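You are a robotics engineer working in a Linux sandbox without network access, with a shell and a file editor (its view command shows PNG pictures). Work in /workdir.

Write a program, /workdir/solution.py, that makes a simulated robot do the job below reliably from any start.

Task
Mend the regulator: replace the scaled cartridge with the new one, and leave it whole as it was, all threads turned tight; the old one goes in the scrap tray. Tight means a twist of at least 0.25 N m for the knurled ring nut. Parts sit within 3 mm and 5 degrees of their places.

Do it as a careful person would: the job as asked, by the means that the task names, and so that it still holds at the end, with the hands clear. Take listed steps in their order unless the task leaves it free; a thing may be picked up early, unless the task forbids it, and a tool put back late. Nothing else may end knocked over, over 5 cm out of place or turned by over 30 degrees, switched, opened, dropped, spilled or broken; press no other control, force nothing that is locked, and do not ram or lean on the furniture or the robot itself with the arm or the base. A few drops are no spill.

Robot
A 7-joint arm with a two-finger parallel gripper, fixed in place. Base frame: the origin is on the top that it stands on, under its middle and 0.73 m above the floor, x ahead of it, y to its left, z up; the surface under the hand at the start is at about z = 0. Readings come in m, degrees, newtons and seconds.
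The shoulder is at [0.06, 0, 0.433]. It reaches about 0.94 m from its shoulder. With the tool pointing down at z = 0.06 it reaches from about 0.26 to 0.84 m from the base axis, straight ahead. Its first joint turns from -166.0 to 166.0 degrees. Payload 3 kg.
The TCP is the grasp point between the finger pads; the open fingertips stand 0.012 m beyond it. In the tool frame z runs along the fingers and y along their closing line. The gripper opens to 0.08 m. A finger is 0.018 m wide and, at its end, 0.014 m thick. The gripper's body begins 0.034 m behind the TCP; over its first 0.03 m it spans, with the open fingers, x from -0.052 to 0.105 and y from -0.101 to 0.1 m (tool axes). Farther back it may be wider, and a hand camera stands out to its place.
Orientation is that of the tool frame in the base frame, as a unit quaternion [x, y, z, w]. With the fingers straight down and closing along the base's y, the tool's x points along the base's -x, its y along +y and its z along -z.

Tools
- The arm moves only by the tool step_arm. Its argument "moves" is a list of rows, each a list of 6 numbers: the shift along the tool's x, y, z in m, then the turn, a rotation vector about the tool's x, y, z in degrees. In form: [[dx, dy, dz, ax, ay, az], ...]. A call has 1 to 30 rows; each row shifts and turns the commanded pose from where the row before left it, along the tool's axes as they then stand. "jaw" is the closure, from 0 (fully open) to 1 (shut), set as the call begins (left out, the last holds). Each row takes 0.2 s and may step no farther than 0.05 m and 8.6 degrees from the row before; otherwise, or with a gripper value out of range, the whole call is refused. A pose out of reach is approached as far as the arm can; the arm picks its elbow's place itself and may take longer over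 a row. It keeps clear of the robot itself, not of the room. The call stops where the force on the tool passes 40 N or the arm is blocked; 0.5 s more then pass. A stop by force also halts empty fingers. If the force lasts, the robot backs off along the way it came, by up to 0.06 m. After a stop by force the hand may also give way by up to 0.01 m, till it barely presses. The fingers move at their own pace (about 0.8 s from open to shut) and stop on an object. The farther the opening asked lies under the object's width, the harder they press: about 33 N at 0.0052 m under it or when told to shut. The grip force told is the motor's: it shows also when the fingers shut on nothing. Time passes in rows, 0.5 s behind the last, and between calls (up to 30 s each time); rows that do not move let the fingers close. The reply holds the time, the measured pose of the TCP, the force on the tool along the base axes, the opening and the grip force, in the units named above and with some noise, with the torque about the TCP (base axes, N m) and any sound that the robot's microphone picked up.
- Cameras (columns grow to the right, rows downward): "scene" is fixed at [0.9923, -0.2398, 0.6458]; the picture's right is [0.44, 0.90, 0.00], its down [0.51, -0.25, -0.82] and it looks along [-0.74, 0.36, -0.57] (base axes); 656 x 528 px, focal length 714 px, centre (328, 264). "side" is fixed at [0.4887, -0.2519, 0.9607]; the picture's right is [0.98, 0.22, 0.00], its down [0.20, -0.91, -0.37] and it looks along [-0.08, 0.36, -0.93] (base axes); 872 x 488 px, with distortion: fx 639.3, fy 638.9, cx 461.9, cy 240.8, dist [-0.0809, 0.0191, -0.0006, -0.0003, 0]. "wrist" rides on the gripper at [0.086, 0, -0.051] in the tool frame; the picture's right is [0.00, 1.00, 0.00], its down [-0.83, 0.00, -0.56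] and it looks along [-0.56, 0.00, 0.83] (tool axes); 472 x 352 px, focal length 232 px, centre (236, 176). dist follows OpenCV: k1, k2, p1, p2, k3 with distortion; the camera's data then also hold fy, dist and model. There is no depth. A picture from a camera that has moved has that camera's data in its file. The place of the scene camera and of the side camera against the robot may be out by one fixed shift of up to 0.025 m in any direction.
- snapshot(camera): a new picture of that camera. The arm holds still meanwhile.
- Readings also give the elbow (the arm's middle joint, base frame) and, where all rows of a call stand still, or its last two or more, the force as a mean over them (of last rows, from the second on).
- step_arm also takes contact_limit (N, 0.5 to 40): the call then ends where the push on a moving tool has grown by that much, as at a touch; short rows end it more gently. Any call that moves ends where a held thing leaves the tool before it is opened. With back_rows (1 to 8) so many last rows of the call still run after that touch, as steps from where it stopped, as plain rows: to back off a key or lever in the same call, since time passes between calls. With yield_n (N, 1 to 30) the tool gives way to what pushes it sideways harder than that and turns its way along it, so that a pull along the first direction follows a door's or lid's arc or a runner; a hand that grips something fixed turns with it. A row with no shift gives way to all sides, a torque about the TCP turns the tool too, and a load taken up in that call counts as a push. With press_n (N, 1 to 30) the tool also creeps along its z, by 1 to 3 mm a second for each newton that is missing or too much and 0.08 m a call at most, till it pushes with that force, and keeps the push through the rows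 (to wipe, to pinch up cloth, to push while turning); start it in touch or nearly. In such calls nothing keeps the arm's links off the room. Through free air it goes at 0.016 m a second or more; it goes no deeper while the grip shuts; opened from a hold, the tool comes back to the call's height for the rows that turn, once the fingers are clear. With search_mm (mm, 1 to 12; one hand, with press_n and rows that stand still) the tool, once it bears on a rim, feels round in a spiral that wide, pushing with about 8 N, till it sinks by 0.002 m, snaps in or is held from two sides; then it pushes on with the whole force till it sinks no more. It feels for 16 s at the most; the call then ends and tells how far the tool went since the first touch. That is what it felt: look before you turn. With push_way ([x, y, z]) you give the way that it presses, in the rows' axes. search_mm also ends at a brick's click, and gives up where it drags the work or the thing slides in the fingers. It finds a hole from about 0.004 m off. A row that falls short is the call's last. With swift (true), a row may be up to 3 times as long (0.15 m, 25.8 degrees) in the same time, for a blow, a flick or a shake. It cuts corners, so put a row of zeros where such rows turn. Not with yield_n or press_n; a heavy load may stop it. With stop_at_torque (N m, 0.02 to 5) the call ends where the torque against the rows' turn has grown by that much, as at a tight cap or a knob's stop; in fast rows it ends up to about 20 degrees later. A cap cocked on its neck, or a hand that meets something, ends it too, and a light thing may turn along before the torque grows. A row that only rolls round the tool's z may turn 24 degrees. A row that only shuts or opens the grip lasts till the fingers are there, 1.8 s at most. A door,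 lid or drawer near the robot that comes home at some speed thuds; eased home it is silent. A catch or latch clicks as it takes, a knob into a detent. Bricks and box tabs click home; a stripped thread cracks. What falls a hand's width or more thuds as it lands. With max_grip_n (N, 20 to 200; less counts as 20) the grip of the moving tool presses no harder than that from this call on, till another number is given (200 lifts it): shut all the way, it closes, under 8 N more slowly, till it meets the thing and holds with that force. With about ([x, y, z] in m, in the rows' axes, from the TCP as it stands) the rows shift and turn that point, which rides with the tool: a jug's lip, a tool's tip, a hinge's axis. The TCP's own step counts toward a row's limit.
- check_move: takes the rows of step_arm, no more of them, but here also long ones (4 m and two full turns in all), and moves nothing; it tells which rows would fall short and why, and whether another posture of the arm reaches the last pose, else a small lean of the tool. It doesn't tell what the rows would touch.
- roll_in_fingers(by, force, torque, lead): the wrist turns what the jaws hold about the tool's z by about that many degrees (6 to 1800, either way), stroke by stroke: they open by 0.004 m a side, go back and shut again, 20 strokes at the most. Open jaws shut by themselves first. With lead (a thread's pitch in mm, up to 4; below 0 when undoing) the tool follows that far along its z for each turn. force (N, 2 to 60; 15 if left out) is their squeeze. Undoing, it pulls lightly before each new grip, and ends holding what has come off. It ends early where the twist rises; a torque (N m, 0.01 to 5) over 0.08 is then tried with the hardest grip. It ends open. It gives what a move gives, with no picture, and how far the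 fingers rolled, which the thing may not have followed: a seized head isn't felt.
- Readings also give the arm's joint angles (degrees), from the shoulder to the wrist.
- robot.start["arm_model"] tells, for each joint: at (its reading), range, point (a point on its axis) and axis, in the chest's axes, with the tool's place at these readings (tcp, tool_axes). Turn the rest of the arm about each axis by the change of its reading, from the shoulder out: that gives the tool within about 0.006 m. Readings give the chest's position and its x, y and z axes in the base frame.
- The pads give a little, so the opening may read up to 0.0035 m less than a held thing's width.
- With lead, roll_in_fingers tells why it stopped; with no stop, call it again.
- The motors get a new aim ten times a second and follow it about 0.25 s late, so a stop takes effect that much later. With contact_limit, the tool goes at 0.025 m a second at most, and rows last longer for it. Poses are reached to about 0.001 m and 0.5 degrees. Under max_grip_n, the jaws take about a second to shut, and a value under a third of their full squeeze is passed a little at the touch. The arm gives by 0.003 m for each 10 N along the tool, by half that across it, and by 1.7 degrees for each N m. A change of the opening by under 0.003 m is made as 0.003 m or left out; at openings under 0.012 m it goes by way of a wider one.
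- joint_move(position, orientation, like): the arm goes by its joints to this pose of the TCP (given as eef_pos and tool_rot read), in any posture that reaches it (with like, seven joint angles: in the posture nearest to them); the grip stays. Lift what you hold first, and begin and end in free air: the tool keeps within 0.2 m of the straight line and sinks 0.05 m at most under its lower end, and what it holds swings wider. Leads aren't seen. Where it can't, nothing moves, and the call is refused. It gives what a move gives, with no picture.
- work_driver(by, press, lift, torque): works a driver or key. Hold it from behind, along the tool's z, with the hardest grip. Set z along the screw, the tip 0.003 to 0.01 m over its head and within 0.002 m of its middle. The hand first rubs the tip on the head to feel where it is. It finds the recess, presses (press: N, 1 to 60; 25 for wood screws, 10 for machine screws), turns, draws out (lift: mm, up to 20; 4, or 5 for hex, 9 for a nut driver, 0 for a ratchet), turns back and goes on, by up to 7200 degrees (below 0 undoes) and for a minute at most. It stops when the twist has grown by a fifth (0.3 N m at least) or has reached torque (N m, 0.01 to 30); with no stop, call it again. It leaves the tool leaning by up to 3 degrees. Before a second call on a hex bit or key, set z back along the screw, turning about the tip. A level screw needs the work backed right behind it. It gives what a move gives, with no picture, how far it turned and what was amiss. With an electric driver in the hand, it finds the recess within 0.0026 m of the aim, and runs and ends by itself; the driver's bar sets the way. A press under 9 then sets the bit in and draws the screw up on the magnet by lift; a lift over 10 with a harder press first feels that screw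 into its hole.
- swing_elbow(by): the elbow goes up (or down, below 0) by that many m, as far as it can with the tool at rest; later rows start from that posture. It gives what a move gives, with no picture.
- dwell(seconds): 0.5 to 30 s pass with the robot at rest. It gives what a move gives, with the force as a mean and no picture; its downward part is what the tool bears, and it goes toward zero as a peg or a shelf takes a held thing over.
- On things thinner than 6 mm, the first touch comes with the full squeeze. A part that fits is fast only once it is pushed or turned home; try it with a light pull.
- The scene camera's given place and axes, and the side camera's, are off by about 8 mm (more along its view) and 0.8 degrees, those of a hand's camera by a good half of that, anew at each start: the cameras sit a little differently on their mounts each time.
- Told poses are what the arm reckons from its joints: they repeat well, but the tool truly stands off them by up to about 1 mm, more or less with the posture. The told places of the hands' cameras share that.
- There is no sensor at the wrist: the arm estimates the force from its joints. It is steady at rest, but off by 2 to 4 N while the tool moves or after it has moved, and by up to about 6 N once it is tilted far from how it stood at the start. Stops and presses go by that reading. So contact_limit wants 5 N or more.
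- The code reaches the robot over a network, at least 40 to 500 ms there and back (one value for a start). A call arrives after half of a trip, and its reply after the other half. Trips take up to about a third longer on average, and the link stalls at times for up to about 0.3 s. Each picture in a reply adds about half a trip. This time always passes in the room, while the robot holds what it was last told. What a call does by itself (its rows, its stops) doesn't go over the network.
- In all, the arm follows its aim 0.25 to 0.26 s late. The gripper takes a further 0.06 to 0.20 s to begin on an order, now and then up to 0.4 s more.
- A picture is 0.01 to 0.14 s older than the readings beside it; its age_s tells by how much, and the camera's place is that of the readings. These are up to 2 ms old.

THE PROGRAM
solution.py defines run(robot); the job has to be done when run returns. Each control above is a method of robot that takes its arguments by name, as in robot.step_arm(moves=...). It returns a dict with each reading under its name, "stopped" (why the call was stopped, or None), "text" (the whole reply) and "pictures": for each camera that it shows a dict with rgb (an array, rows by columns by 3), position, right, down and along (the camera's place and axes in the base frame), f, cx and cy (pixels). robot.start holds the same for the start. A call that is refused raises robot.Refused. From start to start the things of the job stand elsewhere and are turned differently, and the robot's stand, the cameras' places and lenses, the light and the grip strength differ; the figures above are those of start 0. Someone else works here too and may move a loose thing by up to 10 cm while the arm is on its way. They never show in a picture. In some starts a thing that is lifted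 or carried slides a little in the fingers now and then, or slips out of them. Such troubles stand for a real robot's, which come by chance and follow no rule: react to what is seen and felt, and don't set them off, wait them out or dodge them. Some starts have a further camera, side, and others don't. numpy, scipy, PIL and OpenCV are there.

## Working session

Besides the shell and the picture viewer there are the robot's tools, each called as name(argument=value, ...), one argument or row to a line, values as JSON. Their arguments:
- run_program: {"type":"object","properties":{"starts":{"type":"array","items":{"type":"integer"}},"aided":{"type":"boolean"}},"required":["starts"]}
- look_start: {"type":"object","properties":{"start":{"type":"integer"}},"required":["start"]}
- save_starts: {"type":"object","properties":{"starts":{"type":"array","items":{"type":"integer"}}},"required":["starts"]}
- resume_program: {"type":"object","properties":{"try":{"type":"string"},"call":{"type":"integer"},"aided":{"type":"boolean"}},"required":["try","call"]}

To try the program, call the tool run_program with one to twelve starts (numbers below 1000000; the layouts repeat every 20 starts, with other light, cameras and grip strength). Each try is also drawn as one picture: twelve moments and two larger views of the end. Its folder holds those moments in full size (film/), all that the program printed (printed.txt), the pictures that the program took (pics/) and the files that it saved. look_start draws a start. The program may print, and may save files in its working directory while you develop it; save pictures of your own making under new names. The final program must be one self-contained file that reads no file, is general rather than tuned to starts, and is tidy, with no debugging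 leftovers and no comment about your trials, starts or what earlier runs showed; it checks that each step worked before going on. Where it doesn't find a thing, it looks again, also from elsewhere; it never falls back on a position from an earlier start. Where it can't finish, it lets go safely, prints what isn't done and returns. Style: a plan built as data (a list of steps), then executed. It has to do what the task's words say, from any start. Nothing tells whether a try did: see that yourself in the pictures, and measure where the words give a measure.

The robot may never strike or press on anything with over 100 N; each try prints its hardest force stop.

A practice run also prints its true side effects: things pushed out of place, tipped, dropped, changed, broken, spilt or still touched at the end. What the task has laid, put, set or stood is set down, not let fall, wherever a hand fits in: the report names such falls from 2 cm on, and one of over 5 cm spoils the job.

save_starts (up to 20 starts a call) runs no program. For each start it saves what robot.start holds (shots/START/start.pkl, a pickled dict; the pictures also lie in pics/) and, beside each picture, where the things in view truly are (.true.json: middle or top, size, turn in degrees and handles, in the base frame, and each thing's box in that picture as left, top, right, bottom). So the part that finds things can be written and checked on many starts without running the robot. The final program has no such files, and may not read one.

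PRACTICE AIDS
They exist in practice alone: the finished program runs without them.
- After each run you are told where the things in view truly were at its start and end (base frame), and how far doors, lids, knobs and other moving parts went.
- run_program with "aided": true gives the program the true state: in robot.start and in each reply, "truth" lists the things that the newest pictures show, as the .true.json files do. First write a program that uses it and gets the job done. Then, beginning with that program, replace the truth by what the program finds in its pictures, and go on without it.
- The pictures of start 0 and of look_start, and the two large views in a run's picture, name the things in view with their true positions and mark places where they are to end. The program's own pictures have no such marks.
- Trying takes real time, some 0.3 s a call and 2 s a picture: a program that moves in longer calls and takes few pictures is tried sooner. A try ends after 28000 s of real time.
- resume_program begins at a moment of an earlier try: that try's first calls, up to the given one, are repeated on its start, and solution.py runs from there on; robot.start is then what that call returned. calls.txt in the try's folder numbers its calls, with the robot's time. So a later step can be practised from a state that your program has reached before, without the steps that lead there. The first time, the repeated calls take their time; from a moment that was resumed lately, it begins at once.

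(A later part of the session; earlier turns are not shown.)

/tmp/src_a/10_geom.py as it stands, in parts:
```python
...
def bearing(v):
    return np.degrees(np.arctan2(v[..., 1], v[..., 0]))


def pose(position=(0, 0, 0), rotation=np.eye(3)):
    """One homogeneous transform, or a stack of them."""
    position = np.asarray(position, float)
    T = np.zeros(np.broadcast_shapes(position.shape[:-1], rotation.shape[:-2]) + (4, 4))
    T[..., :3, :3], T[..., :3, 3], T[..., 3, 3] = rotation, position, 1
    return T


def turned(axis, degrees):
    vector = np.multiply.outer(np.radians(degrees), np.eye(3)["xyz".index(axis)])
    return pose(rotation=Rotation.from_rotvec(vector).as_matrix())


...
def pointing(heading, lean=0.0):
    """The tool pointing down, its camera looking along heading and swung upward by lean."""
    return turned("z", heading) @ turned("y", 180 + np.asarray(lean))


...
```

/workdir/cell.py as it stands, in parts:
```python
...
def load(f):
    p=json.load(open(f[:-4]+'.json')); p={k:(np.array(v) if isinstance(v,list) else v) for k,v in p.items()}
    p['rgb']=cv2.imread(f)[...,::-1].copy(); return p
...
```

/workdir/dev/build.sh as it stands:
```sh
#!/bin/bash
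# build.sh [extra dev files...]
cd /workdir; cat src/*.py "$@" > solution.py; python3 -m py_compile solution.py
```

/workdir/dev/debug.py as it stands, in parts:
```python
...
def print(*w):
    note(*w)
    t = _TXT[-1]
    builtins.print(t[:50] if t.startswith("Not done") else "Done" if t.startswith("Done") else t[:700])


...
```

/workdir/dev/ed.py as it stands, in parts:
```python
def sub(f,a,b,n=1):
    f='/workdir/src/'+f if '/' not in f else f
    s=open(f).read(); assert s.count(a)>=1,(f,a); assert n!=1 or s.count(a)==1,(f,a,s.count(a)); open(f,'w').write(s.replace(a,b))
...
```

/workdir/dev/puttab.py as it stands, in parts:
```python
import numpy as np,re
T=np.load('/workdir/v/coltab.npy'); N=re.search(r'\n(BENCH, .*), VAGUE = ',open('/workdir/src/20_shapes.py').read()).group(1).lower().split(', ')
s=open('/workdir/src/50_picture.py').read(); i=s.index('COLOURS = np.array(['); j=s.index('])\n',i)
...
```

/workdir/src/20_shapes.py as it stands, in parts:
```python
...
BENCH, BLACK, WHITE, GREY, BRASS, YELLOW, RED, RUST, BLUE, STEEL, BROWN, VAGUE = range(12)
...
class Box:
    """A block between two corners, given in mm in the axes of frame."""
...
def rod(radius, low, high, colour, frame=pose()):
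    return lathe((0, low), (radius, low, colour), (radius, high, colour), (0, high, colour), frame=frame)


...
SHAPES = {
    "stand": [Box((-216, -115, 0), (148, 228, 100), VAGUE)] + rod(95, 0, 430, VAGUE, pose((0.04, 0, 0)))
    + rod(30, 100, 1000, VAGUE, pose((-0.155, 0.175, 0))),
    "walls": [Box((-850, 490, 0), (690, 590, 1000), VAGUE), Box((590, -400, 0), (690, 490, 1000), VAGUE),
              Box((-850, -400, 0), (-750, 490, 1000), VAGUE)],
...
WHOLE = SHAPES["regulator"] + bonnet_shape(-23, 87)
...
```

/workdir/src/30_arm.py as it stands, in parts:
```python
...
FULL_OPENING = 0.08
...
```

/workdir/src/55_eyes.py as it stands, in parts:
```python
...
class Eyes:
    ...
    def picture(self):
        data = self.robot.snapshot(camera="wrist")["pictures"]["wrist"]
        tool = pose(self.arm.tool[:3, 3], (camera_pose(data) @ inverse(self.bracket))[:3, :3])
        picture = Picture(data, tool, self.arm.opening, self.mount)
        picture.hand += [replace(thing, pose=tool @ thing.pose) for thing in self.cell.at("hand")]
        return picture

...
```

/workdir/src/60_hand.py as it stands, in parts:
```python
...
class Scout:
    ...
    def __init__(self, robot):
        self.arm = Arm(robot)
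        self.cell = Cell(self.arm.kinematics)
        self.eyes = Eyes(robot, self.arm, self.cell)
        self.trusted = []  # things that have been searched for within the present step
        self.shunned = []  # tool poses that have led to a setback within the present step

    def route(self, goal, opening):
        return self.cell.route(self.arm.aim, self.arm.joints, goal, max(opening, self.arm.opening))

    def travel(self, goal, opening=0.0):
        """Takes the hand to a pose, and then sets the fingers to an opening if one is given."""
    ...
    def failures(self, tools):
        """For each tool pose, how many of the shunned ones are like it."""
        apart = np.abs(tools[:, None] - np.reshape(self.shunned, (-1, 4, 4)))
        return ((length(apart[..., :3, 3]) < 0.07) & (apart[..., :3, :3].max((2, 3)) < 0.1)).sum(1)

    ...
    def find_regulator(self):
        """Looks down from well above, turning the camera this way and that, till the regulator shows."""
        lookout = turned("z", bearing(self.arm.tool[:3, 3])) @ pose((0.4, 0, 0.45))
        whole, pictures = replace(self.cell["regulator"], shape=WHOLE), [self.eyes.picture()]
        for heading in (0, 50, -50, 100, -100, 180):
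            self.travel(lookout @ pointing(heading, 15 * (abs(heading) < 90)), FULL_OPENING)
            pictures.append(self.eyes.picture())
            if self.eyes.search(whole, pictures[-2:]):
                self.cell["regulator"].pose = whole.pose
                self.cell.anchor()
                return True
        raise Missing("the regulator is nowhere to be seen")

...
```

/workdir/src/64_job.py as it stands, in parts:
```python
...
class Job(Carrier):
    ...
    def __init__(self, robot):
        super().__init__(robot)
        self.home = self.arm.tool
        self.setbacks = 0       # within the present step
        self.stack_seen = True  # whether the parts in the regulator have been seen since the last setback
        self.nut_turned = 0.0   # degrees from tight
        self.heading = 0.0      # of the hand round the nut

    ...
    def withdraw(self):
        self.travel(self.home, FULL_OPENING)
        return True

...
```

View /workdir/v/post2.png

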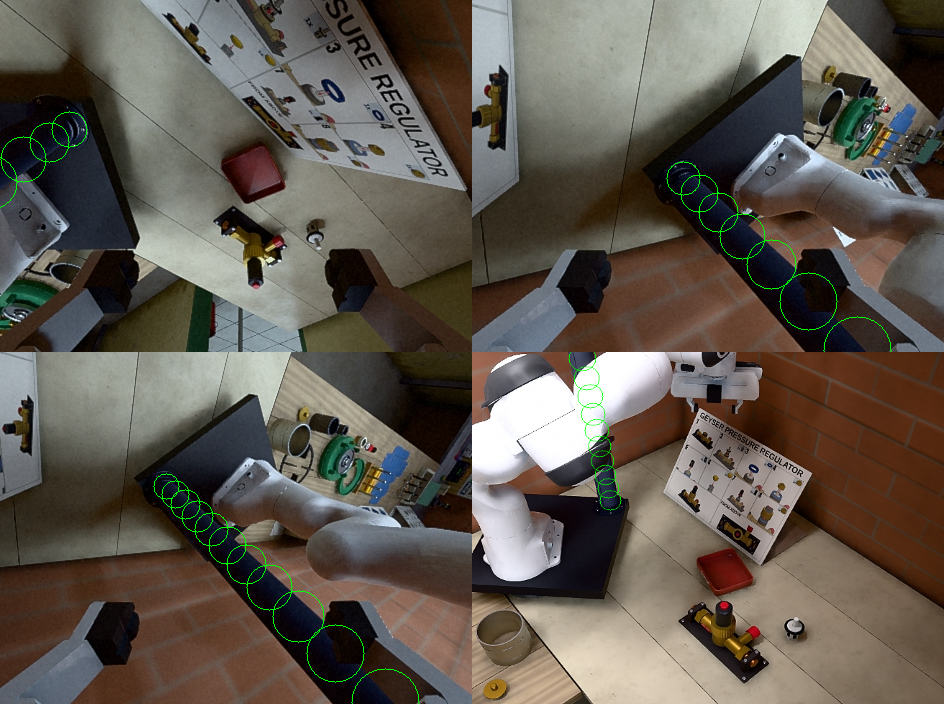

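```bash
cd /workdir && python3 - <<'E'
import sys; sys.path.insert(0,'dev')
from ed import sub
sub('src/20_shapes.py','''    "stand": [Box((-216, -115, 0), (148, 228, 100), VAGUE)] + rod(95, 0, 430, VAGUE, pose((0.04, 0, 0)))
    + rod(30, 100, 1000, VAGUE, pose((-0.155, 0.175, 0))),
''','''    "stand": [Box((-216, -115, 0), (148, 228, 100), VAGUE), *rod(95, 0, 430, VAGUE, pose((0.04, 0, 0))),
              *rod(35, 100, 1000, VAGUE, pose((-0.17, 0.183, 0)))],
''')
sub('src/60_hand.py','''        self.shunned = []  # tool poses that have led to a setback within the present step
''','''        self.shunned = []  # tool poses that have led to a setback within the present step
        side = np.clip(bearing(self.arm.tool[:3, 3]), -85, 75)  # farther round, the stand's post is in the way
        self.lookout = turned("z", side) @ pose((0.4, 0, 0.45))
''')
sub('src/60_hand.py','''        lookout = turned("z", bearing(self.arm.tool[:3, 3])) @ pose((0.4, 0, 0.45))
        whole, pictures = replace(self.cell["regulator"], shape=WHOLE), [self.eyes.picture()]
        for heading in (0, 50, -50, 100, -100, 180):
            self.travel(lookout @ pointing(heading, 15 * (abs(heading) < 90)), FULL_OPENING)
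''','''        whole, pictures = replace(self.cell["regulator"], shape=WHOLE), [self.eyes.picture()]
        tools = self.lookout @ pointing(np.array([0, 50, -50, 100, -100, 180]), np.array([15, 15, 15, 0, 0, 0]))
        for tool in tools[self.failures(tools) == 0]:
            self.travel(tool, FULL_OPENING)
''')
sub('src/64_job.py','''        self.home = self.arm.tool
''','')
sub('src/64_job.py','''        self.travel(self.home, FULL_OPENING)
''','''        self.travel(self.lookout @ pointing(0, 0), FULL_OPENING)
''')
E
cat src/10_geom.py; cat src/62_carry.py; cat dev/fakeall.sh
```

```text
MM = 0.001
UP = np.array([0.0, 0.0, 1.0])
inverse = np.linalg.inv


def length(v):
    return np.linalg.norm(v, axis=-1)


def unit(v):
    return v / np.maximum(length(v), 1e-12)[..., None]


def wrapped(degrees):
    return (degrees + 180) % 360 - 180


def bearing(v):
    return np.degrees(np.arctan2(v[..., 1], v[..., 0]))


def pose(position=(0, 0, 0), rotation=np.eye(3)):
    """One homogeneous transform, or a stack of them."""
    position = np.asarray(position, float)
    T = np.zeros(np.broadcast_shapes(position.shape[:-1], rotation.shape[:-2]) + (4, 4))
    T[..., :3, :3], T[..., :3, 3], T[..., 3, 3] = rotation, position, 1
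    return T


def turned(axis, degrees):
    vector = np.multiply.outer(np.radians(degrees), np.eye(3)["xyz".index(axis)])
    return pose(rotation=Rotation.from_rotvec(vector).as_matrix())


def nudge(twist):
    """The transform of a shift and a rotation vector in radians."""
    return pose(twist[:3], Rotation.from_rotvec(twist[3:]).as_matrix())


def moved(T, points):
    return np.asarray(points) @ np.swapaxes(T[..., :3, :3], -1, -2) + T[..., None, :3, 3]


def raised(T, height):
    return pose(np.multiply.outer(height, UP)) @ T


def tilt(T):
    return np.degrees(np.arccos(np.clip(T[..., 2, 2], -1, 1)))


def pointing(heading, lean=0.0):
    """The tool pointing down, its camera looking along heading and swung upward by lean."""
    return turned("z", heading) @ turned("y", 180 + np.asarray(lean))


def stance(T):
    """The heading and the lean of a tool pose."""
    heading = wrapped(bearing(T[..., :3, 1]) - 90)
    return heading, np.degrees(np.arctan2(T[..., 2, 0], -T[..., 2, 2]))


def grid(*axes):
    return np.stack(np.meshgrid(*axes, indexing="ij"), -1).reshape(-1, len(axes))


CIRCLE = turned("z", np.arange(0, 360, 22.5))[:, :3, 0]


# ---------------------------------------------------------------- carrying parts

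LEANS = (0, 8, 15, 22, 30, 40, -10, -18, 50, 62)
OFFSETS = (0, 0.005, -0.005)
TURNS = np.array([0, 30, -30, 60, -60, 90, -90, 135, -135, 180])
WIDE, NARROW = 0.018, 0.009  # how much farther the fingers open than a part is wide
SQUEEZES = ((WIDE, CLEAR), (WIDE, CLEAR / 2), (NARROW, CLEAR / 2), (NARROW, GRAZING))  # with the room that will do
HANDY = 0.5  # the distance from the base at which the arm works best


def span(thing, holds):
    """How wide a part is between the fingers."""
    return np.where(across(holds), thing.part.width, 2 * np.abs(moved(holds, thing.points)[..., 1]).max(-1))


def righting(thing, holds, leans):
    """For holds taken at some leans: the leans at which to let go so that the part ends nearer to upright,
    and the tilt that is left after that."""
    part = thing.part
    upright = np.degrees(np.arctan2(holds[:, 0, 2], -holds[:, 2, 2]))
    if part.reversible:
        middle = (min(LEANS) + max(LEANS)) / 2
        upright = middle + wrapped(2 * (upright - middle)) / 2
    best = np.clip(upright, min(LEANS), max(LEANS))
    left, now = np.abs(upright - best), np.abs(wrapped(upright - leans))
    useful = across(holds) & ((left <= part.righting) | (now > 120) & (left < 105))
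    return np.where(useful, best, leans), np.where(useful, left, 180)


class Carrier(Scout):
    """Takes parts and sets them down."""

    def __init__(self, robot):
        super().__init__(robot)
        self.blocked = []  # spots on the bench that are not to be used again

    def rate(self, tools, thing, openings, headroom):
        """The room round tool poses and on the way down to them. One that has failed counts as tight, then as shut."""
        room = np.take((np.inf, CLEAR / 2, 0), self.failures(tools), mode="clip")
        for height in np.linspace(0, 1, 6) ** 1.5 * headroom:
            some = room > 0
            if some.any():
                here = self.cell.room(raised(tools[some], height), np.minimum(openings[some], FULL_OPENING), [thing])
                room[some] = np.minimum(room[some], here)
        return room

    def grips(self, thing):
        """Tool poses with the fingers round a part, and a rank for each. A stray part may be taken off-centre."""
        part, axis, stray = thing.part, thing.pose[:3, 2], thing.where == "astray"
        headings, offsets = (HEADINGS + bearing(axis), OFFSETS) if stray else (HEADINGS, [0])
        headings, ranks, offsets = grid(headings, range(len(LEANS)), offsets).T
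        leans = np.take(LEANS, ranks.astype(int))
        tools = pointing(headings, leans)
        points = np.where(across(inverse(tools) @ thing.pose)[:, None], thing.place + part.grip * axis, thing.middle)
        points += offsets[:, None] * turned("z", headings)[:, :3, 0]
        sink = part.sink if tilt(thing.pose) < 30 else np.minimum(0.006, points[:, 2] - self.cell.level - 2 * MM)
        return pose(points + np.outer(tip_depth(leans) - sink, UP)) @ tools, ranks + len(LEANS) * (offsets != 0)

    def spots(self, thing, where):
        """Points to set a part's foot on, the handiest first."""
        regulator = self.cell["regulator"]
        if where == "regulator":
            below = self.cell.stack()[-1] if thing.name in ("spring seat", "spring", "spring button") else regulator
            return [np.r_[(below.place + regulator.place)[:2] / 2, self.cell.seat(thing.name)[2, 3]]]
        if where == "bare bonnet":
            return [self.cell[where].place + 0.015 * UP]  # any lower and the palm would meet the bonnet
        if where == "tray":
            spots = moved(self.cell["tray"].pose, [(0, 0, 0.004), (0.015, 0, 0.004), (-0.015, 0, 0.004)])
        else:
            spots = moved(regulator.pose, grid(np.arange(-0.26, 0.27, 0.02), np.arange(-0.22, 0.21, 0.02), [0.0]))
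            free = self.cell.distance(spots + 0.02 * UP, self.cell.besides(thing))
            usable = (free > 0.07) & (length(spots) > 0.4) & (length(spots) < 0.72)
            cost = length(spots - regulator.place) - 5 * np.minimum(free, 0.12) * (thing.where == "astray")
            spots = spots[usable][np.argsort(cost[usable])]
            spots = [spot for spot in spots if all(length(spot - other) > 0.06 for other in self.blocked)]
            spots = spots[:12] + spots[12:100:8]
        return spots

    def releases(self, thing, where, hold, heading, lean):
        """Tool poses, one for each of TURNS, that set a part down at the origin, and what each costs in room.

        A part goes back turned as it was. One that stays lying is easiest to right with its head away from the arm."""
        tool, regulator = pointing(heading, lean), self.cell["regulator"]
        resting = replace(thing, pose=tool @ hold, shape=shape_at(thing.name, where))
        foot = resting.place if tilt(resting.pose) < 1 else np.r_[resting.middle[:2], resting.bottom]
        tool, turn, costs = pose(-foot) @ tool, 0, np.abs(TURNS) * 0.02 * MM
        if where == "regulator":
            turn, costs = bearing(regulator.pose[:3, 0]) - bearing(resting.pose[:3, 0]), costs + ROOMY * (TURNS != 0)
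        elif where == "bench":
            lowest = [(moved(tool, balls[:, :3])[:, 2] - balls[:, 3]).min() - margin
                      for balls, margin in ((hand_balls(), CLEAR + MM), (finger_balls(0), MM))]
            tool = raised(tool, max(-min(lowest), 0))
            if 45 < tilt(resting.pose) < 135:
                turn, costs = bearing(regulator.place) - bearing(resting.pose[:3, 2]), 10 * costs
        return turned("z", turn + TURNS) @ tool, costs

    def choose_release(self, thing, where, holds, headings, leans, merits):
        """Which of some holds to use and the pose in which to set the part down, or None."""
        releases = [self.releases(thing, where, *release) for release in zip(holds, headings, leans)]
        (tools, costs), fallback = map(np.concatenate, zip(*releases)), None
        for spot in self.spots(thing, where):
            placed = pose(spot) @ tools
            headroom = self.cell.headroom(replace(thing, pose=placed[0] @ holds[0]), self.cell.besides(thing))
            room = self.rate(placed, thing, np.repeat(span(thing, holds) + WIDE, len(TURNS)), headroom)
            merit = np.minimum(self.merit(placed, room), np.repeat(merits, len(TURNS))) - costs
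            best = np.argmax(np.where(room >= CLEAR, merit, -np.inf))
            choice = best // len(TURNS), placed[best] @ holds[best // len(TURNS)]
            if room[best] >= (CLEAR if thing.where == "astray" else 2 * CLEAR):
                return choice
            if room[best] >= CLEAR:
                fallback = fallback or choice
        return fallback

    def choose_grip(self, thing, where):
        """The tool pose and the opening in which to take a part, and the part's pose in which to set it down.

        A grip that sets the part upright is best. The last resort is one askew, which only gets it out of a corner."""
        grips, ranks = self.grips(thing)
        holds = np.array([centred(hold, thing.part.grip) for hold in inverse(grips) @ thing.pose])
        (headings, leans), square = stance(grips), across(holds)
        leans, left = (leans, 180 * ~square) if where == "tray" else righting(thing, holds, leans)
        ranks = ranks + len(LEANS) * (np.round(left / 5) + np.round(10 * (1 - np.abs(holds[:, 1, 2]))) * ~square)
        headroom, spans = self.cell.headroom(thing, self.cell.besides(thing)), span(thing, holds)
        shut = (self.cell.room(grips, np.minimum(spans, FULL_OPENING), [thing]) > 0) & (not self.cell.overhung(thing))
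        rooms = {margin: self.rate(grips, thing, spans + margin, headroom) * shut for margin in (WIDE, NARROW)}
        for kind, (margin, least) in product((left < 180, square & (left == 180), ~square), SQUEEZES):
            possible = kind & (rooms[margin] >= least) & (spans + NARROW <= FULL_OPENING)
            for rank in np.unique(ranks[possible]):
                some = np.flatnonzero(possible & (ranks == rank))
                found = self.choose_release(thing, where, holds[some], headings[some], leans[some],
                                            self.merit(grips[some], rooms[margin][some]))
                if found:
                    return grips[some[found[0]]], spans[some[found[0]]] + margin, found[1]
        raise Cramped(f"there is no room to take the {thing.name} to the {where}")

    def take(self, thing, where):
        """Lifts a part. Gives the pose in which it is to be set down."""
        (grip, opening, target), believed = self.choose_grip(thing, where), thing.place
        self.travel(self.cell.hover(grip), opening)
        picture = self.look()
        if thing.where == "regulator":
            self.eyes.align(picture)
            self.eyes.locate(thing, picture, 0)
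        elif thing.where == "bench":
            thing.known = self.eyes.locate(thing, picture)
        if self.cell.lost():
            raise Setback("something has been moved")
        self.grasp(thing, pose(thing.place - believed) @ grip)
        self.lift(thing)
        return target

    def grasp(self, thing, grip):
        self.arm.move(raised(grip, 0.045))
        met = self.arm.feel(grip, slack=0.004)
        blocked = self.arm.tool[2, 3] - grip[2, 3] >= 0.004
        if met and not blocked:
            self.arm.move(raised(self.arm.aim, MM))
        width, square = thing.part.width, across(inverse(grip) @ thing.pose)
        least, most = (width - 0.003, width + 0.003) if square else (0.005, np.inf)
        if blocked or not least <= self.arm.set_jaws(0) <= most:
            self.shunned.append(grip)
            thing.known = False
            raise Setback(f"the fingers did not get round the {thing.name}")

    def lift(self, thing):
        grip, origin = self.arm.aim, replace(thing)
        headroom = self.cell.headroom(replace(thing, shape=SHAPES[thing.name]), self.cell.besides(thing))
        self.eyes.note_hold(thing)
        self.arm.load = self.arm.opening
        if self.arm.feel(raised(grip, headroom), 1.5 * TOUCH):
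            self.arm.feel(grip)
            self.arm.load = None
            thing.pose, thing.where, thing.shape = origin.pose, origin.where, origin.shape
            thing.known = thing.where == "regulator"
            raise Stuck(f"the {thing.name} does not come away")
        slide = self.eyes.check_hold(thing, self.eyes.picture())
        if slide:
            self.arm.feel(raised(self.arm.aim, slide), 1.5 * TOUCH)

    def drag(self, thing):
        """Draws a part that the fingers cannot get round into the open, with the shut fingertips on its top."""
        others, radius = self.cell.besides(thing), thing.corners[-1, 0]
        paths = thing.middle + np.multiply.outer(np.arange(0, 0.05, 0.01), CIRCLE)
        way = CIRCLE[np.sum(self.cell.distance(paths, others) - 0.3 * np.abs(length(paths) - HANDY), 0).argmax()]
        top = np.r_[thing.middle[:2], moved(thing.pose, thing.points)[:, 2].max() + tip_depth(0)]
        for offset in np.arange(0, 0.8 * radius + 0.009, 0.003):
            tools = np.concatenate([pose(top + offset * side) @ pointing(HEADINGS) for side in CIRCLE])
            room = self.rate(tools, thing, np.zeros(len(tools)), self.cell.headroom(thing, others))
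            if room.max() >= CLEAR:
                tool = tools[np.argmax(np.where(room >= CLEAR, self.merit(tools, room), -np.inf))]
                break
        else:
            thing.known = False
            raise Setback(f"the hand cannot get at the {thing.name}")
        self.travel(self.cell.hover(tool))
        self.arm.set_jaws(0)
        self.arm.feel(raised(tool, thing.middle[2] + 0.008 - top[2]), slack=np.inf)
        thing.known, thing.where = False, "astray"
        self.shunned.append(tool)
        self.arm.move(pose(0.04 * way) @ self.arm.aim, 0.003, press_n=6)
        self.arm.aim = self.arm.tool

    def retarget(self, thing, where):
        """A fresh pose in which to set down a part that is already in the hand, or None."""
        holds, (heading, lean) = thing.pose[None], stance(self.arm.aim)
        leans, left = ([lean], [0]) if where == "tray" else righting(thing, holds, lean)
        if where not in ("bench", "tray") and left[0] > 1:
            return None
        found = self.choose_release(thing, where, holds, [heading], leans, [ROOMY])
        return found and found[1]

    def put(self, thing, where, target):
        """Sets a held part down and checks that it stays there."""
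        headroom = self.cell.headroom(replace(thing, pose=target), self.cell.besides())
        self.travel(raised(target @ inverse(thing.pose), headroom))
        picture = self.look()
        self.eyes.check_hold(thing, picture)
        if where != "bench":
            support = self.cell[where]
            believed = support.place
            if where == "regulator":
                self.eyes.align(picture)
            elif not self.eyes.locate(support, picture) and support not in self.trusted:
                support.known = False
            target = pose(support.place - believed) @ target
        if self.cell.lost():
            raise Setback("something has been moved")
        self.lower(thing, where, target)
        standing = tilt(target) < 1 and (where != "bench" or target[2, 3] < self.cell.level + 0.003)
        thing.pose, thing.where, thing.shape = target, where, shape_at(thing.name, where)
        if tilt(target) > 45:
            self.blocked.append(thing.middle)
        self.arm.set_jaws(self.arm.opening + WIDE + 0.01 * (not standing))
        self.arm.move(self.cell.hover(self.arm.aim), 0.015)
        picture = self.look()
        if where == "regulator":
            self.eyes.align(picture)
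        thing.known = standing and self.eyes.locate(thing, picture, 0 if where == "regulator" else 0.008)
        if thing.known:
            self.classify(thing)

    def lower(self, thing, where, target):
        """Brings a held part down till it bears on its place; if it catches on a rim, feels for the way in."""
        def short():
            return (self.arm.tool @ thing.pose - target)[2, 3]

        tool = target @ inverse(thing.pose)
        self.arm.move(raised(tool, self.arm.aim[2, 3] - tool[2, 3]))
        self.arm.feel(raised(tool, -0.005), slack=0.007)
        if short() > 0.002:
            self.eyes.check_hold(thing, self.eyes.picture())
        if short() > 0.002 and where == "regulator":
            self.arm.follow([self.arm.aim] * 2, press_n=9, search_mm=2, push_way=(-self.arm.tool[2, :3]).tolist())
            self.arm.aim = self.arm.tool
            self.arm.move(raised(tool, self.arm.tool[2, 3] - tool[2, 3] + 0.0003), MM)
        if where == "regulator" and abs(short()) > 0.0025 or short() > 0.008:
            self.blocked.append(target[:3, 3])
            self.shunned.append(tool)
            raise Setback(f"the {thing.name} does not go down to its place")


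cd /workdir; python3 dev/fake.py {0..9} > /tmp/a 2>&1 & python3 dev/fake.py {10..19} > /tmp/b 2>&1; wait; cat /tmp/a /tmp/b | sed 's/\.0//g; s/\. / /g; s/  */ /g; s/-0\./0/g' | tr -d "'" | grep -v 'leans .0, 0, 0, 0, 0, [08]\.*, 0, 0, 0, 0, 0, 0'
```

save_starts(
  starts=[506,510,512,514,518,519,526,530,532,534,538,539,546,550,552,554,558,559,572,578],
)

```text
shots/506: start.pkl, pics/000_scene.true.json, pics/000_wrist.true.json, pics/000_side.true.json
shots/510: start.pkl, pics/000_scene.true.json, pics/000_wrist.true.json, pics/000_side.true.json
shots/512: start.pkl, pics/000_scene.true.json, pics/000_wrist.true.json, pics/000_side.true.json
shots/514: start.pkl, pics/000_scene.true.json, pics/000_wrist.true.json, pics/000_side.true.json
shots/518: start.pkl, pics/000_scene.true.json, pics/000_wrist.true.json, pics/000_side.true.json
shots/519: start.pkl, pics/000_scene.true.json, pics/000_wrist.true.json, pics/000_side.true.json
shots/526: start.pkl, pics/000_scene.true.json, pics/000_wrist.true.json, pics/000_side.true.json
shots/530: start.pkl, pics/000_scene.true.json, pics/000_wrist.true.json, pics/000_side.true.json
shots/532: start.pkl, pics/000_scene.true.json, pics/000_wrist.true.json, pics/000_side.true.json
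shots/534: start.pkl, pics/000_scene.true.json, pics/000_wrist.true.json, pics/000_side.true.json
shots/538: start.pkl, pics/000_scene.true.json, pics/000_wrist.true.json, pics/000_side.true.json
shots/539: start.pkl, pics/000_scene.true.json, pics/000_wrist.true.json, pics/000_side.true.json
shots/546: start.pkl, pics/000_scene.true.json, pics/000_wrist.true.json, pics/000_side.true.json
shots/550: start.pkl, pics/000_scene.true.json, pics/000_wrist.true.json, pics/000_side.true.json
shots/552: start.pkl, pics/000_scene.true.json, pics/000_wrist.true.json, pics/000_side.true.json
shots/554: start.pkl, pics/000_scene.true.json, pics/000_wrist.true.json, pics/000_side.true.json
shots/558: start.pkl, pics/000_scene.true.json, pics/000_wrist.true.json, pics/000_side.true.json
shots/559: start.pkl, pics/000_scene.true.json, pics/000_wrist.true.json, pics/000_side.true.json
shots/572: start.pkl, pics/000_scene.true.json, pics/000_wrist.true.json, pics/000_side.true.json
shots/578: start.pkl, pics/000_scene.true.json, pics/000_wrist.true.json, pics/000_side.true.json
```

save_starts(
  starts=[500,501,502,503,504,505,507,508,509,511,513,515,516,517,521,524,525,528,535,541],
)

```text
shots/500: start.pkl, pics/000_scene.true.json, pics/000_wrist.true.json, pics/000_side.true.json
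shots/501: start.pkl, pics/000_scene.true.json, pics/000_wrist.true.json, pics/000_side.true.json
shots/502: start.pkl, pics/000_scene.true.json, pics/000_wrist.true.json, pics/000_side.true.json
shots/503: start.pkl, pics/000_scene.true.json, pics/000_wrist.true.json, pics/000_side.true.json
shots/504: start.pkl, pics/000_scene.true.json, pics/000_wrist.true.json, pics/000_side.true.json
shots/505: start.pkl, pics/000_scene.true.json, pics/000_wrist.true.json, pics/000_side.true.json
shots/507: start.pkl, pics/000_scene.true.json, pics/000_wrist.true.json, pics/000_side.true.json
shots/508: start.pkl, pics/000_scene.true.json, pics/000_wrist.true.json, pics/000_side.true.json
shots/509: start.pkl, pics/000_scene.true.json, pics/000_wrist.true.json, pics/000_side.true.json
shots/511: start.pkl, pics/000_scene.true.json, pics/000_wrist.true.json, pics/000_side.true.json
shots/513: start.pkl, pics/000_scene.true.json, pics/000_wrist.true.json, pics/000_side.true.json
shots/515: start.pkl, pics/000_scene.true.json, pics/000_wrist.true.json, pics/000_side.true.json
shots/516: start.pkl, pics/000_scene.true.json, pics/000_wrist.true.json, pics/000_side.true.json
shots/517: start.pkl, pics/000_scene.true.json, pics/000_wrist.true.json, pics/000_side.true.json
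shots/521: start.pkl, pics/000_scene.true.json, pics/000_wrist.true.json, pics/000_side.true.json
shots/524: start.pkl, pics/000_scene.true.json, pics/000_wrist.true.json, pics/000_side.true.json
shots/525: start.pkl, pics/000_scene.true.json, pics/000_wrist.true.json, pics/000_side.true.json
shots/528: start.pkl, pics/000_scene.true.json, pics/000_wrist.true.json, pics/000_side.true.json
shots/535: start.pkl, pics/000_scene.true.json, pics/000_wrist.true.json, pics/000_side.true.json
shots/541: start.pkl, pics/000_scene.true.json, pics/000_wrist.true.json, pics/000_side.true.json
```

```bash
cd /workdir && python3 - <<'E'
import pickle,numpy as np,glob,json
b=lambda p:np.degrees(np.arctan2(p[1],p[0]))
for d in sorted(glob.glob('shots/5??'),key=lambda d:int(d[6:])%20):
    st=pickle.load(open(d+'/start.pkl','rb')); n=int(d[6:])
    t=json.load(open(d+'/pics/000_scene.true.json')); t=t if isinstance(t,list) else t.get('things',t)
    r=[x for x in t if 'nut' in x['name']]
    p=st['eef_pos']
    print(n,n%20,'b',round(b(p)),'reg',round(b(r[0]['centre'])) if r else None,'r',round(np.hypot(*p[:2]),2),'z',round(p[2],2),np.round(st['joint angles']).astype(int).tolist())
E
cat dev/survey.py; dev/build.sh dev/debug.py; timeout 550 bash dev/fakeall.sh 2>&1 | tail -30 | cut -c1-200
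```

```text
500 0 b -5 reg 6 r 0.53 z 0.42 [-4, -12, -2, 135, -1, 58, -6]
541 1 b 89 reg 58 r 0.47 z 0.41 [52, -15, 42, 134, 12, 58, 87]
521 1 b 57 reg 58 r 0.42 z 0.37 [63, -23, 2, 153, 1, 50, 64]
501 1 b 27 reg 58 r 0.46 z 0.44 [41, -25, -9, 143, -4, 62, 35]
502 2 b -1 reg 6 r 0.54 z 0.4 [0, -10, -1, 134, 0, 56, -1]
503 3 b 15 reg 13 r 0.49 z 0.38 [15, -17, 2, 145, 1, 52, 17]
504 4 b -25 reg -24 r 0.48 z 0.41 [-4, -20, -24, 142, -10, 57, -21]
524 4 b -38 reg -24 r 0.48 z 0.39 [10, -24, -50, 142, -22, 57, -25]
525 5 b 3 reg 51 r 0.42 z 0.44 [11, -34, -6, 149, -4, 65, 7]
505 5 b 67 reg 51 r 0.44 z 0.39 [72, -20, 2, 146, 1, 54, 74]
506 6 b 39 reg 62 r 0.49 z 0.39 [42, -15, 2, 142, 1, 53, 43]
546 6 b 108 reg 62 r 0.42 z 0.35 [115, -13, 0, 145, 0, 48, 115]
526 6 b 97 reg 62 r 0.49 z 0.42 [52, -13, 50, 129, 11, 60, 95]
507 7 b -14 reg 6 r 0.48 z 0.4 [-16, -20, 0, 144, 0, 56, -16]
528 8 b -20 reg -30 r 0.48 z 0.4 [-7, -19, -15, 143, -6, 56, -18]
508 8 b -14 reg -30 r 0.41 z 0.4 [-15, -33, -2, 155, -1, 58, -16]
509 9 b 70 reg 22 r 0.41 z 0.38 [76, -24, 2, 151, 1, 53, 77]
510 10 b 30 reg 62 r 0.49 z 0.37 [37, -15, -3, 145, -1, 50, 35]
530 10 b 30 reg 62 r 0.49 z 0.44 [32, -20, 2, 139, 1, 61, 34]
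550 10 b 94 reg 62 r 0.51 z 0.37 [92, -1, 9, 129, 0, 52, 101]
511 11 b 4 reg 12 r 0.44 z 0.42 [4, -30, 0, 150, 0, 60, 4]
552 12 b -33 reg -83 r 0.56 z 0.34 [-36, 0, -1, 133, 0, 48, -37]
532 12 b -115 reg -83 r 0.53 z 0.44 [-119, 1, -1, 116, 0, 63, -120]
512 12 b -75 reg -83 r 0.43 z 0.42 [-83, -22, 0, 144, 0, 58, -83]
572 12 b -44 reg -83 r 0.49 z 0.45 [-4, -25, -42, 136, -18, 65, -35]
513 13 b -34 reg 6 r 0.46 z 0.43 [-17, -25, -20, 142, -10, 62, -31]
514 14 b 103 reg 69 r 0.49 z 0.4 [46, -12, 62, 130, 13, 56, 100]
554 14 b 109 reg 69 r 0.49 z 0.44 [97, -7, 18, 126, 3, 61, 114]
534 14 b 84 reg 69 r 0.54 z 0.39 [90, 0, 0, 125, 0, 55, 90]
515 15 b -67 reg -36 r 0.42 z 0.44 [-75, -27, 0, 144, 0, 63, -75]
535 15 b -69 reg -36 r 0.43 z 0.35 [-77, -16, 0, 150, 0, 46, -77]
516 16 b 52 reg 51 r 0.49 z 0.43 [56, -16, 2, 136, 1, 60, 58]
517 17 b 77 reg 51 r 0.39 z 0.43 [74, -31, 11, 148, 6, 62, 81]
538 18 b 110 reg 67 r 0.52 z 0.37 [126, 3, -10, 124, 1, 53, 116]
578 18 b 53 reg 67 r 0.49 z 0.37 [57, -12, 2, 142, 1, 50, 58]
558 18 b 96 reg 67 r 0.41 z 0.41 [69, -24, 34, 143, 15, 58, 92]
518 18 b 65 reg 67 r 0.54 z 0.45 [68, -6, 3, 123, 0, 63, 70]
519 19 b 52 reg 69 r 0.5 z 0.39 [55, -11, 4, 138, 1, 53, 58]
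539 19 b 76 reg 69 r 0.48 z 0.42 [74, -12, 9, 134, 2, 58, 82]
559 19 b 44 reg 69 r 0.42 z 0.36 [47, -23, 3, 154, 2, 49, 49]


# dev: the survey alone, with its errors
PLAN[2:] = []
_run2 = run


def run(robot):
    _run2(robot)
    T = {t["name"]: t for e in _LOG for t in e.get("truth") or ()}
    cell, out = _JOB[0].cell, []
    t = T.get("regulator leaflet")
    if t:
        P = pose(np.array(t["centre"]) * (1, 1, 0)) @ turned("z", t["yaw"]) @ pose((.101, -.0775, 0))
        D = inverse(P) @ cell["leaflet"].pose
        out += ["leaflet", (D[:2, 3] * 1e3).round(), round(bearing(D[:3, 0]))]
    for a, b in (("tray", "scrap tray"), ("regulator", "knurled ring nut"), ("new cartridge", "new cartridge")):
        if b in T:
            out += [a, ((cell[a].place - T[b]["centre"])[:2] * 1e3).round()]
    builtins.print(*out, "z", round(cell.level * 1e3, 1), cell["new cartridge"].where,
                   [l.split("search ")[1].replace("leaflet", "").split("]")[0] for l in _TXT if "search" in l and "leaflet" in l])
Traceback (most recent call last):
 File "/workdir/dev/fake.py", line 28, in <module>
 q,_,m=f.k.solve(np.array(f.path)); j=np.abs(np.diff(q,axis=0)).max()
 ^^^^^
ValueError: not enough values to unpack (expected 3, got 2)
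Traceback (most recent call last):
 File "/workdir/dev/fake.py", line 28, in <module>
 q,_,m=f.k.solve(np.array(f.path)); j=np.abs(np.diff(q,axis=0)).max()
 ^^^^^
ValueError: not enough values to unpack (expected 3, got 2)
```

```bash
cd /workdir && sed -i 's/^PLAN\[2:\] = \[\]/PLAN[2:-1] = []/' dev/survey.py && dev/build.sh dev/debug.py dev/survey.py
```

```text
(no output)
```

run_program(
  starts=[338,546,514,554,538,558,532,552,572,524,525,526],
  aided=true,
)

```text
start 338: the program ran to its end; ended at 120 s after 29 calls; force stops 0; side effects: none; picture: runs/071_start338/film.png
truly, at the start (base frame, m): new cartridge middle [0.178, 0.663, 0.039], turned -140.0 degrees; regulator bonnet middle [0.208, 0.499, 0.124], turned 45.0 degrees; knurled ring nut middle [0.208, 0.499, 0.08], turned 45.0 degrees; scrap top [-0.008, 0.493, 0.004], turned 28.0 degrees; regulator leaflet middle [-0.262, 0.507, 0.133], turned 45.0 degrees
truly, at the end (base frame, m): new cartridge middle [0.178, 0.663, 0.039], turned -140.0 degrees; regulator bonnet middle [0.208, 0.499, 0.124], turned 45.0 degrees; knurled ring nut middle [0.208, 0.499, 0.08], turned 45.0 degrees; scrap top [-0.008, 0.493, 0.004], turned 28.0 degrees
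Done
   twists searches 0
leaflet [0. 2.] 0 tray [-2. -1.] regulator [-0. -1.] new cartridge [-0. -0.] z 0.5 bench ['1 True  [0.89 2.18 0.37', '2 True  [0.82 1.79 0.49', '7 True  [0.79 1.94 0.38']

start 546: the program ran to its end; ended at 121 s after 34 calls; force stops 0; side effects: none; picture: runs/071_start546/film.png
truly, at the start (base frame, m): new cartridge middle [0.344, 0.482, 0.039], turned -136.0 degrees; regulator bonnet middle [0.244, 0.463, 0.124], turned 45.0 degrees; knurled ring nut middle [0.244, 0.463, 0.08], turned 45.0 degrees; scrap top [0.036, 0.332, 0.004], turned 69.0 degrees; regulator leaflet middle [-0.185, 0.475, 0.133], turned 50.0 degrees; scrap tray middle [0.036, 0.332, 0.015], turned 69.0 degrees
truly, at the end (base frame, m): new cartridge middle [0.344, 0.482, 0.039], turned -136.0 degrees; regulator bonnet middle [0.244, 0.463, 0.124], turned 45.0 degrees; knurled ring nut middle [0.244, 0.463, 0.08], turned 45.0 degrees; scrap top [0.036, 0.332, 0.004], turned 69.0 degrees
Done
   twists searches 0
leaflet [2. 1.] 1 tray [-0. -0.] regulator [0. 0.] new cartridge [ 0. -0.] z 0.3 bench ['1 True  [0.81 2.05 0.41', '2 True  [0.76 1.4  0.62', '7 True  [0.71 1.72 0.5 ']

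start 514: the program ran to its end; ended at 140 s after 39 calls; force stops 0; side effects: none; picture: runs/071_start514/film.png
truly, at the start (base frame, m): new cartridge middle [0.265, 0.294, 0.039], turned -46.0 degrees; regulator bonnet middle [0.155, 0.4, 0.124], turned -90.0 degrees; knurled ring nut middle [0.155, 0.4, 0.08], turned -90.0 degrees; scrap top [0.158, 0.609, 0.004], turned -108.0 degrees; burner jacket middle [-0.225, 0.707, 0.047], turned 0.0 degrees
truly, at the end (base frame, m): new cartridge middle [0.265, 0.294, 0.039], turned -46.0 degrees; regulator bonnet middle [0.155, 0.4, 0.124], turned -90.0 degrees; knurled ring nut middle [0.155, 0.4, 0.08], turned -90.0 degrees; scrap top [0.158, 0.609, 0.004], turned -108.0 degrees
   1 ('find_regulator',) the hand did not get through: there is no clear way
   4 ('find_regulator',) the hand did not get through: there is no clear way
   8 ('find_regulator',) the hand did not get through: there is no clear way
Done
   twists searches 0
leaflet [-1.  0.] 0 tray [1. 1.] regulator [0. 0.] new cartridge [0. 0.] z 0.9 bench ['1 True  [0.99 0.98 0.38', '2 True  [0.59 0.69 0.52', '7 True  [0.86 0.86 0.47']

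start 554: the program ran to its end; ended at 126 s after 33 calls; force stops 0; side effects: none; picture: runs/071_start554/film.png
truly, at the start (base frame, m): new cartridge middle [0.265, 0.294, 0.039], turned -46.0 degrees; regulator bonnet middle [0.155, 0.4, 0.124], turned -90.0 degrees; knurled ring nut middle [0.155, 0.4, 0.08], turned -90.0 degrees; scrap top [0.158, 0.609, 0.004], turned -108.0 degrees
truly, at the end (base frame, m): new cartridge middle [0.265, 0.294, 0.039], turned -46.0 degrees; regulator bonnet middle [0.155, 0.4, 0.124], turned -90.0 degrees; knurled ring nut middle [0.155, 0.4, 0.08], turned -90.0 degrees; scrap top [0.158, 0.609, 0.004], turned -108.0 degrees
   1 ('find_regulator',) the hand did not get through: there is no clear way
Done
   twists searches 0
leaflet [-2. -1.] 0 tray [0. 1.] regulator [0. 0.] new cartridge [0. 1.] z 0.6 bench ['1 True  [0.97 1.01 0.35', '2 True  [0.94 0.8  0.54', '7 True  [0.91 1.   0.4 ']

start 538: the program ran to its end; ended at 113 s after 29 calls; force stops 0; side effects: none; picture: runs/071_start538/film.png
truly, at the start (base frame, m): new cartridge middle [0.178, 0.663, 0.039], turned -140.0 degrees; regulator bonnet middle [0.208, 0.499, 0.124], turned 45.0 degrees; knurled ring nut middle [0.208, 0.499, 0.08], turned 45.0 degrees; scrap top [-0.008, 0.493, 0.004], turned 28.0 degrees; regulator leaflet middle [-0.262, 0.507, 0.133], turned 45.0 degrees; scrap tray middle [-0.008, 0.493, 0.015], turned 28.0 degrees
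truly, at the end (base frame, m): new cartridge middle [0.178, 0.663, 0.039], turned -140.0 degrees; regulator bonnet middle [0.208, 0.499, 0.124], turned 45.0 degrees; knurled ring nut middle [0.208, 0.499, 0.08], turned 45.0 degrees; scrap top [-0.008, 0.493, 0.004], turned 28.0 degrees
Done
   twists searches 0
leaflet [2. 1.] 0 tray [-1. -0.] regulator [ 1. -1.] new cartridge [ 1. -0.] z 0.3 bench ['1 True  [0.9  1.96 0.36', '2 True  [0.69 1.55 0.48', '7 True  [0.75 1.75 0.37']

start 558: the program ran to its end; ended at 38 s after 26 calls; force stops 0; side effects: none; picture: runs/071_start558/film.png
truly, at the start (base frame, m): new cartridge middle [0.178, 0.663, 0.039], turned -140.0 degrees; regulator bonnet middle [0.208, 0.499, 0.124], turned 45.0 degrees; knurled ring nut middle [0.208, 0.499, 0.08], turned 45.0 degrees; scrap top [-0.008, 0.493, 0.004], turned 28.0 degrees; regulator leaflet middle [-0.262, 0.507, 0.133], turned 45.0 degrees; scrap tray middle [-0.008, 0.493, 0.015], turned 28.0 degrees
truly, at the end (base frame, m): new cartridge middle [0.178, 0.663, 0.039], turned -140.0 degrees; regulator bonnet middle [0.208, 0.499, 0.124], turned 45.0 degrees; knurled ring nut middle [0.208, 0.499, 0.08], turned 45.0 degrees; scrap top [-0.008, 0.493, 0.004], turned 28.0 degrees
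   1 ('find_regulator',) the hand did not get through: there is no clear way
   4 ('find_regulator',) the hand did not get through: there is no clear way
   TEXT 7 the wrist leant on something, up to 14 N
   STOP 9 the arm was blocked (hand on something outside); the commanded pose is [-0.0469, 0.4088, 0.6227] 0.08
   TEXT 9 the wrist leant on something, up to 28 N
   9 ('find_regulator',) the hand did not get through: the arm was blocked (hand on something outside); the command
   TEXT 11 the wrist leant on something, up to 21 N
   STOP 13 the arm was blocked (hand on something outside); the commanded pose is [-0.0434, 0.4083, 0.6157] 0.08
   TEXT 13 the wrist leant on something, up to 29 N
   13 ('find_regulator',) the hand did not get through: the arm was blocked (hand on something outside); the command
   TEXT 15 the wrist leant on something, up to 23 N
   STOP 17 the arm was blocked (hand on something outside); the commanded pose is [-0.0395, 0.4084, 0.6101] 0.08
   TEXT 17 the wrist leant on something, up to 30 N
   17 ('find_regulator',) the hand did not get through: the arm was blocked (hand on something outside); the command
   TEXT 18 the wrist leant on something, up to 10 N
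   TEXT 19 the wrist leant on something, up to 44 N
   STOP 21 the arm was blocked (hand on something outside); the commanded pose is [-0.0371, 0.4081, 0.6049] 0.08
   TEXT 21 the wrist leant on something, up to 27 N
   21 ('find_regulator',) the hand did not get through: the arm was blocked (hand on something outside); the command
   TEXT 22 the wrist leant on something, up to 10 N
   TEXT 23 the wrist leant on something, up to 20 N
Stopped: the regulator is nowhere to be seen.
Not done: find_regulator; survey; withdraw
   TEXT 25 the wrist leant on something, up to 6 N
   TEXT 26 the wrist leant on something, up to 14 N
   twists searches 0
leaflet [-274. -466.] -45 tray [   8. -493.] regulator [-208. -499.] new cartridge [-178. -663.] z 0.0 bench []

start 532: the program ran to its end; ended at 113 s after 29 calls; force stops 0; side effects: none; picture: runs/071_start532/film.png
truly, at the start (base frame, m): new cartridge middle [0.148, -0.69, 0.039], turned 108.0 degrees; regulator bonnet middle [0.055, -0.45, 0.124], turned -90.0 degrees; knurled ring nut middle [0.055, -0.45, 0.08], turned -90.0 degrees; scrap top [0.161, -0.182, 0.004], turned -73.0 degrees
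truly, at the end (base frame, m): new cartridge middle [0.148, -0.69, 0.039], turned 108.0 degrees; regulator bonnet middle [0.055, -0.45, 0.124], turned -90.0 degrees; knurled ring nut middle [0.055, -0.45, 0.08], turned -90.0 degrees; scrap top [0.161, -0.182, 0.004], turned -73.0 degrees
Done
   twists searches 0
leaflet [-0.  0.] 0 tray [-0.  1.] regulator [-1. -0.] new cartridge [-1. -1.] z 0.3 bench ['1 True  [0.96 1.82 0.62', '2 True  [0.85 1.51 0.67', '7 True  [0.75 2.02 0.41']

start 552: the program ran to its end; ended at 111 s after 29 calls; force stops 0; side effects: none; picture: runs/071_start552/film.png
truly, at the start (base frame, m): new cartridge middle [0.148, -0.691, 0.039], turned 108.0 degrees; regulator bonnet middle [0.055, -0.45, 0.124], turned -90.0 degrees; knurled ring nut middle [0.055, -0.45, 0.08], turned -90.0 degrees; scrap top [0.161, -0.182, 0.004], turned -73.0 degrees; regulator leaflet middle [0.382, -0.272, 0.133], turned -90.0 degrees
truly, at the end (base frame, m): new cartridge middle [0.148, -0.691, 0.039], turned 108.0 degrees; regulator bonnet middle [0.055, -0.45, 0.124], turned -90.0 degrees; knurled ring nut middle [0.055, -0.45, 0.08], turned -90.0 degrees; scrap top [0.161, -0.182, 0.004], turned -73.0 degrees; regulator leaflet middle [0.382, -0.272, 0.133], turned -90.0 degrees
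Done
   twists searches 0
leaflet [-1.  2.] 0 tray [0. 2.] regulator [-0. -0.] new cartridge [-0.  0.] z -0.2 bench ['1 True  [0.92 1.24 0.6 ', '2 True  [0.79 1.09 0.66', '7 True  [0.68 1.66 0.42']

start 572: the program ran to its end; ended at 110 s after 28 calls; force stops 0; side effects: none; picture: runs/071_start572/film.png
truly, at the start (base frame, m): new cartridge middle [0.148, -0.69, 0.039], turned 108.0 degrees; regulator bonnet middle [0.055, -0.45, 0.124], turned -90.0 degrees; knurled ring nut middle [0.055, -0.45, 0.08], turned -90.0 degrees; scrap top [0.161, -0.182, 0.004], turned -73.0 degrees; regulator leaflet middle [0.383, -0.272, 0.133], turned -90.0 degrees
truly, at the end (base frame, m): new cartridge middle [0.148, -0.69, 0.039], turned 108.0 degrees; regulator bonnet middle [0.055, -0.45, 0.124], turned -90.0 degrees; knurled ring nut middle [0.055, -0.45, 0.08], turned -90.0 degrees; scrap top [0.161, -0.182, 0.004], turned -73.0 degrees; regulator leaflet middle [0.383, -0.272, 0.133], turned -90.0 degrees
Done
   twists searches 0
leaflet [-2.  2.] 0 tray [-1.  4.] regulator [0. 0.] new cartridge [ 0. -0.] z 0.1 bench ['1 True  [0.77 1.18 0.62', '2 True  [0.59 0.75 0.67', '7 True  [0.74 1.45 0.44']

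start 524: the program ran to its end; ended at 105 s after 29 calls; force stops 0; side effects: none; picture: runs/071_start524/film.png
truly, at the start (base frame, m): new cartridge middle [0.592, -0.182, 0.039], turned -180.0 degrees; regulator bonnet middle [0.392, -0.173, 0.124], turned -45.0 degrees; knurled ring nut middle [0.392, -0.173, 0.08], turned -45.0 degrees; scrap top [0.284, 0.075, 0.004], turned -63.0 degrees
truly, at the end (base frame, m): new cartridge middle [0.592, -0.182, 0.039], turned -180.0 degrees; regulator bonnet middle [0.392, -0.173, 0.124], turned -45.0 degrees; knurled ring nut middle [0.392, -0.173, 0.08], turned -45.0 degrees; scrap top [0.284, 0.075, 0.004], turned -63.0 degrees
Done
   twists searches 0
leaflet [-1.  3.] 0 tray [0. 2.] regulator [0. 1.] new cartridge [-1.  1.] z -0.4 bench ['1 True  [0.86 1.85 0.54', '2 True  [0.56 1.04 0.62', '7 True  [0.76 1.56 0.44']

start 525: the program ran to its end; ended at 128 s after 33 calls; force stops 0; side effects: none; picture: runs/071_start525/film.png
truly, at the start (base frame, m): new cartridge middle [0.346, 0.082, 0.039], turned 27.0 degrees; regulator bonnet middle [0.205, 0.25, 0.124], turned -90.0 degrees; knurled ring nut middle [0.205, 0.25, 0.08], turned -90.0 degrees; scrap top [0.265, 0.519, 0.004], turned -65.0 degrees
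truly, at the end (base frame, m): new cartridge middle [0.346, 0.082, 0.039], turned 27.0 degrees; regulator bonnet middle [0.205, 0.25, 0.124], turned -90.0 degrees; knurled ring nut middle [0.205, 0.25, 0.08], turned -90.0 degrees; scrap top [0.265, 0.519, 0.004], turned -65.0 degrees
Done
   twists searches 0
leaflet [0. 0.] -1 tray [0. 2.] regulator [-0.  1.] new cartridge [0. 0.] z 1.5 bench ['1 True  [0.91 1.28 0.53', '2 True  [0.63 1.25 0.63', '7 True  [0.73 1.27 0.37']

start 526: the program ran to its end; ended at 132 s after 41 calls; force stops 0; side effects: none; picture: runs/071_start526/film.png
truly, at the start (base frame, m): new cartridge middle [0.344, 0.482, 0.039], turned -136.0 degrees; regulator bonnet middle [0.244, 0.463, 0.124], turned 45.0 degrees; knurled ring nut middle [0.244, 0.463, 0.08], turned 45.0 degrees; scrap top [0.036, 0.332, 0.004], turned 69.0 degrees; regulator leaflet middle [-0.185, 0.475, 0.133], turned 50.0 degrees
truly, at the end (base frame, m): new cartridge middle [0.344, 0.482, 0.039], turned -136.0 degrees; regulator bonnet middle [0.244, 0.463, 0.124], turned 45.0 degrees; knurled ring nut middle [0.244, 0.463, 0.08], turned 45.0 degrees; scrap top [0.036, 0.332, 0.004], turned 69.0 degrees
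   1 ('find_regulator',) the hand did not get through: there is no clear way
   TEXT 4 the wrist leant on something, up to 38 N
   5 ('find_regulator',) the hand did not get through: there is no clear way
   TEXT 7 the wrist leant on something, up to 28 N
Done
   twists searches 0
leaflet [1. 2.] 1 tray [-1. -1.] regulator [-0. -0.] new cartridge [-0. -0.] z 0.4 bench ['1 True  [0.89 1.9  0.42', '2 True  [0.77 1.57 0.6 ', '7 True  [0.77 1.78 0.48']
```

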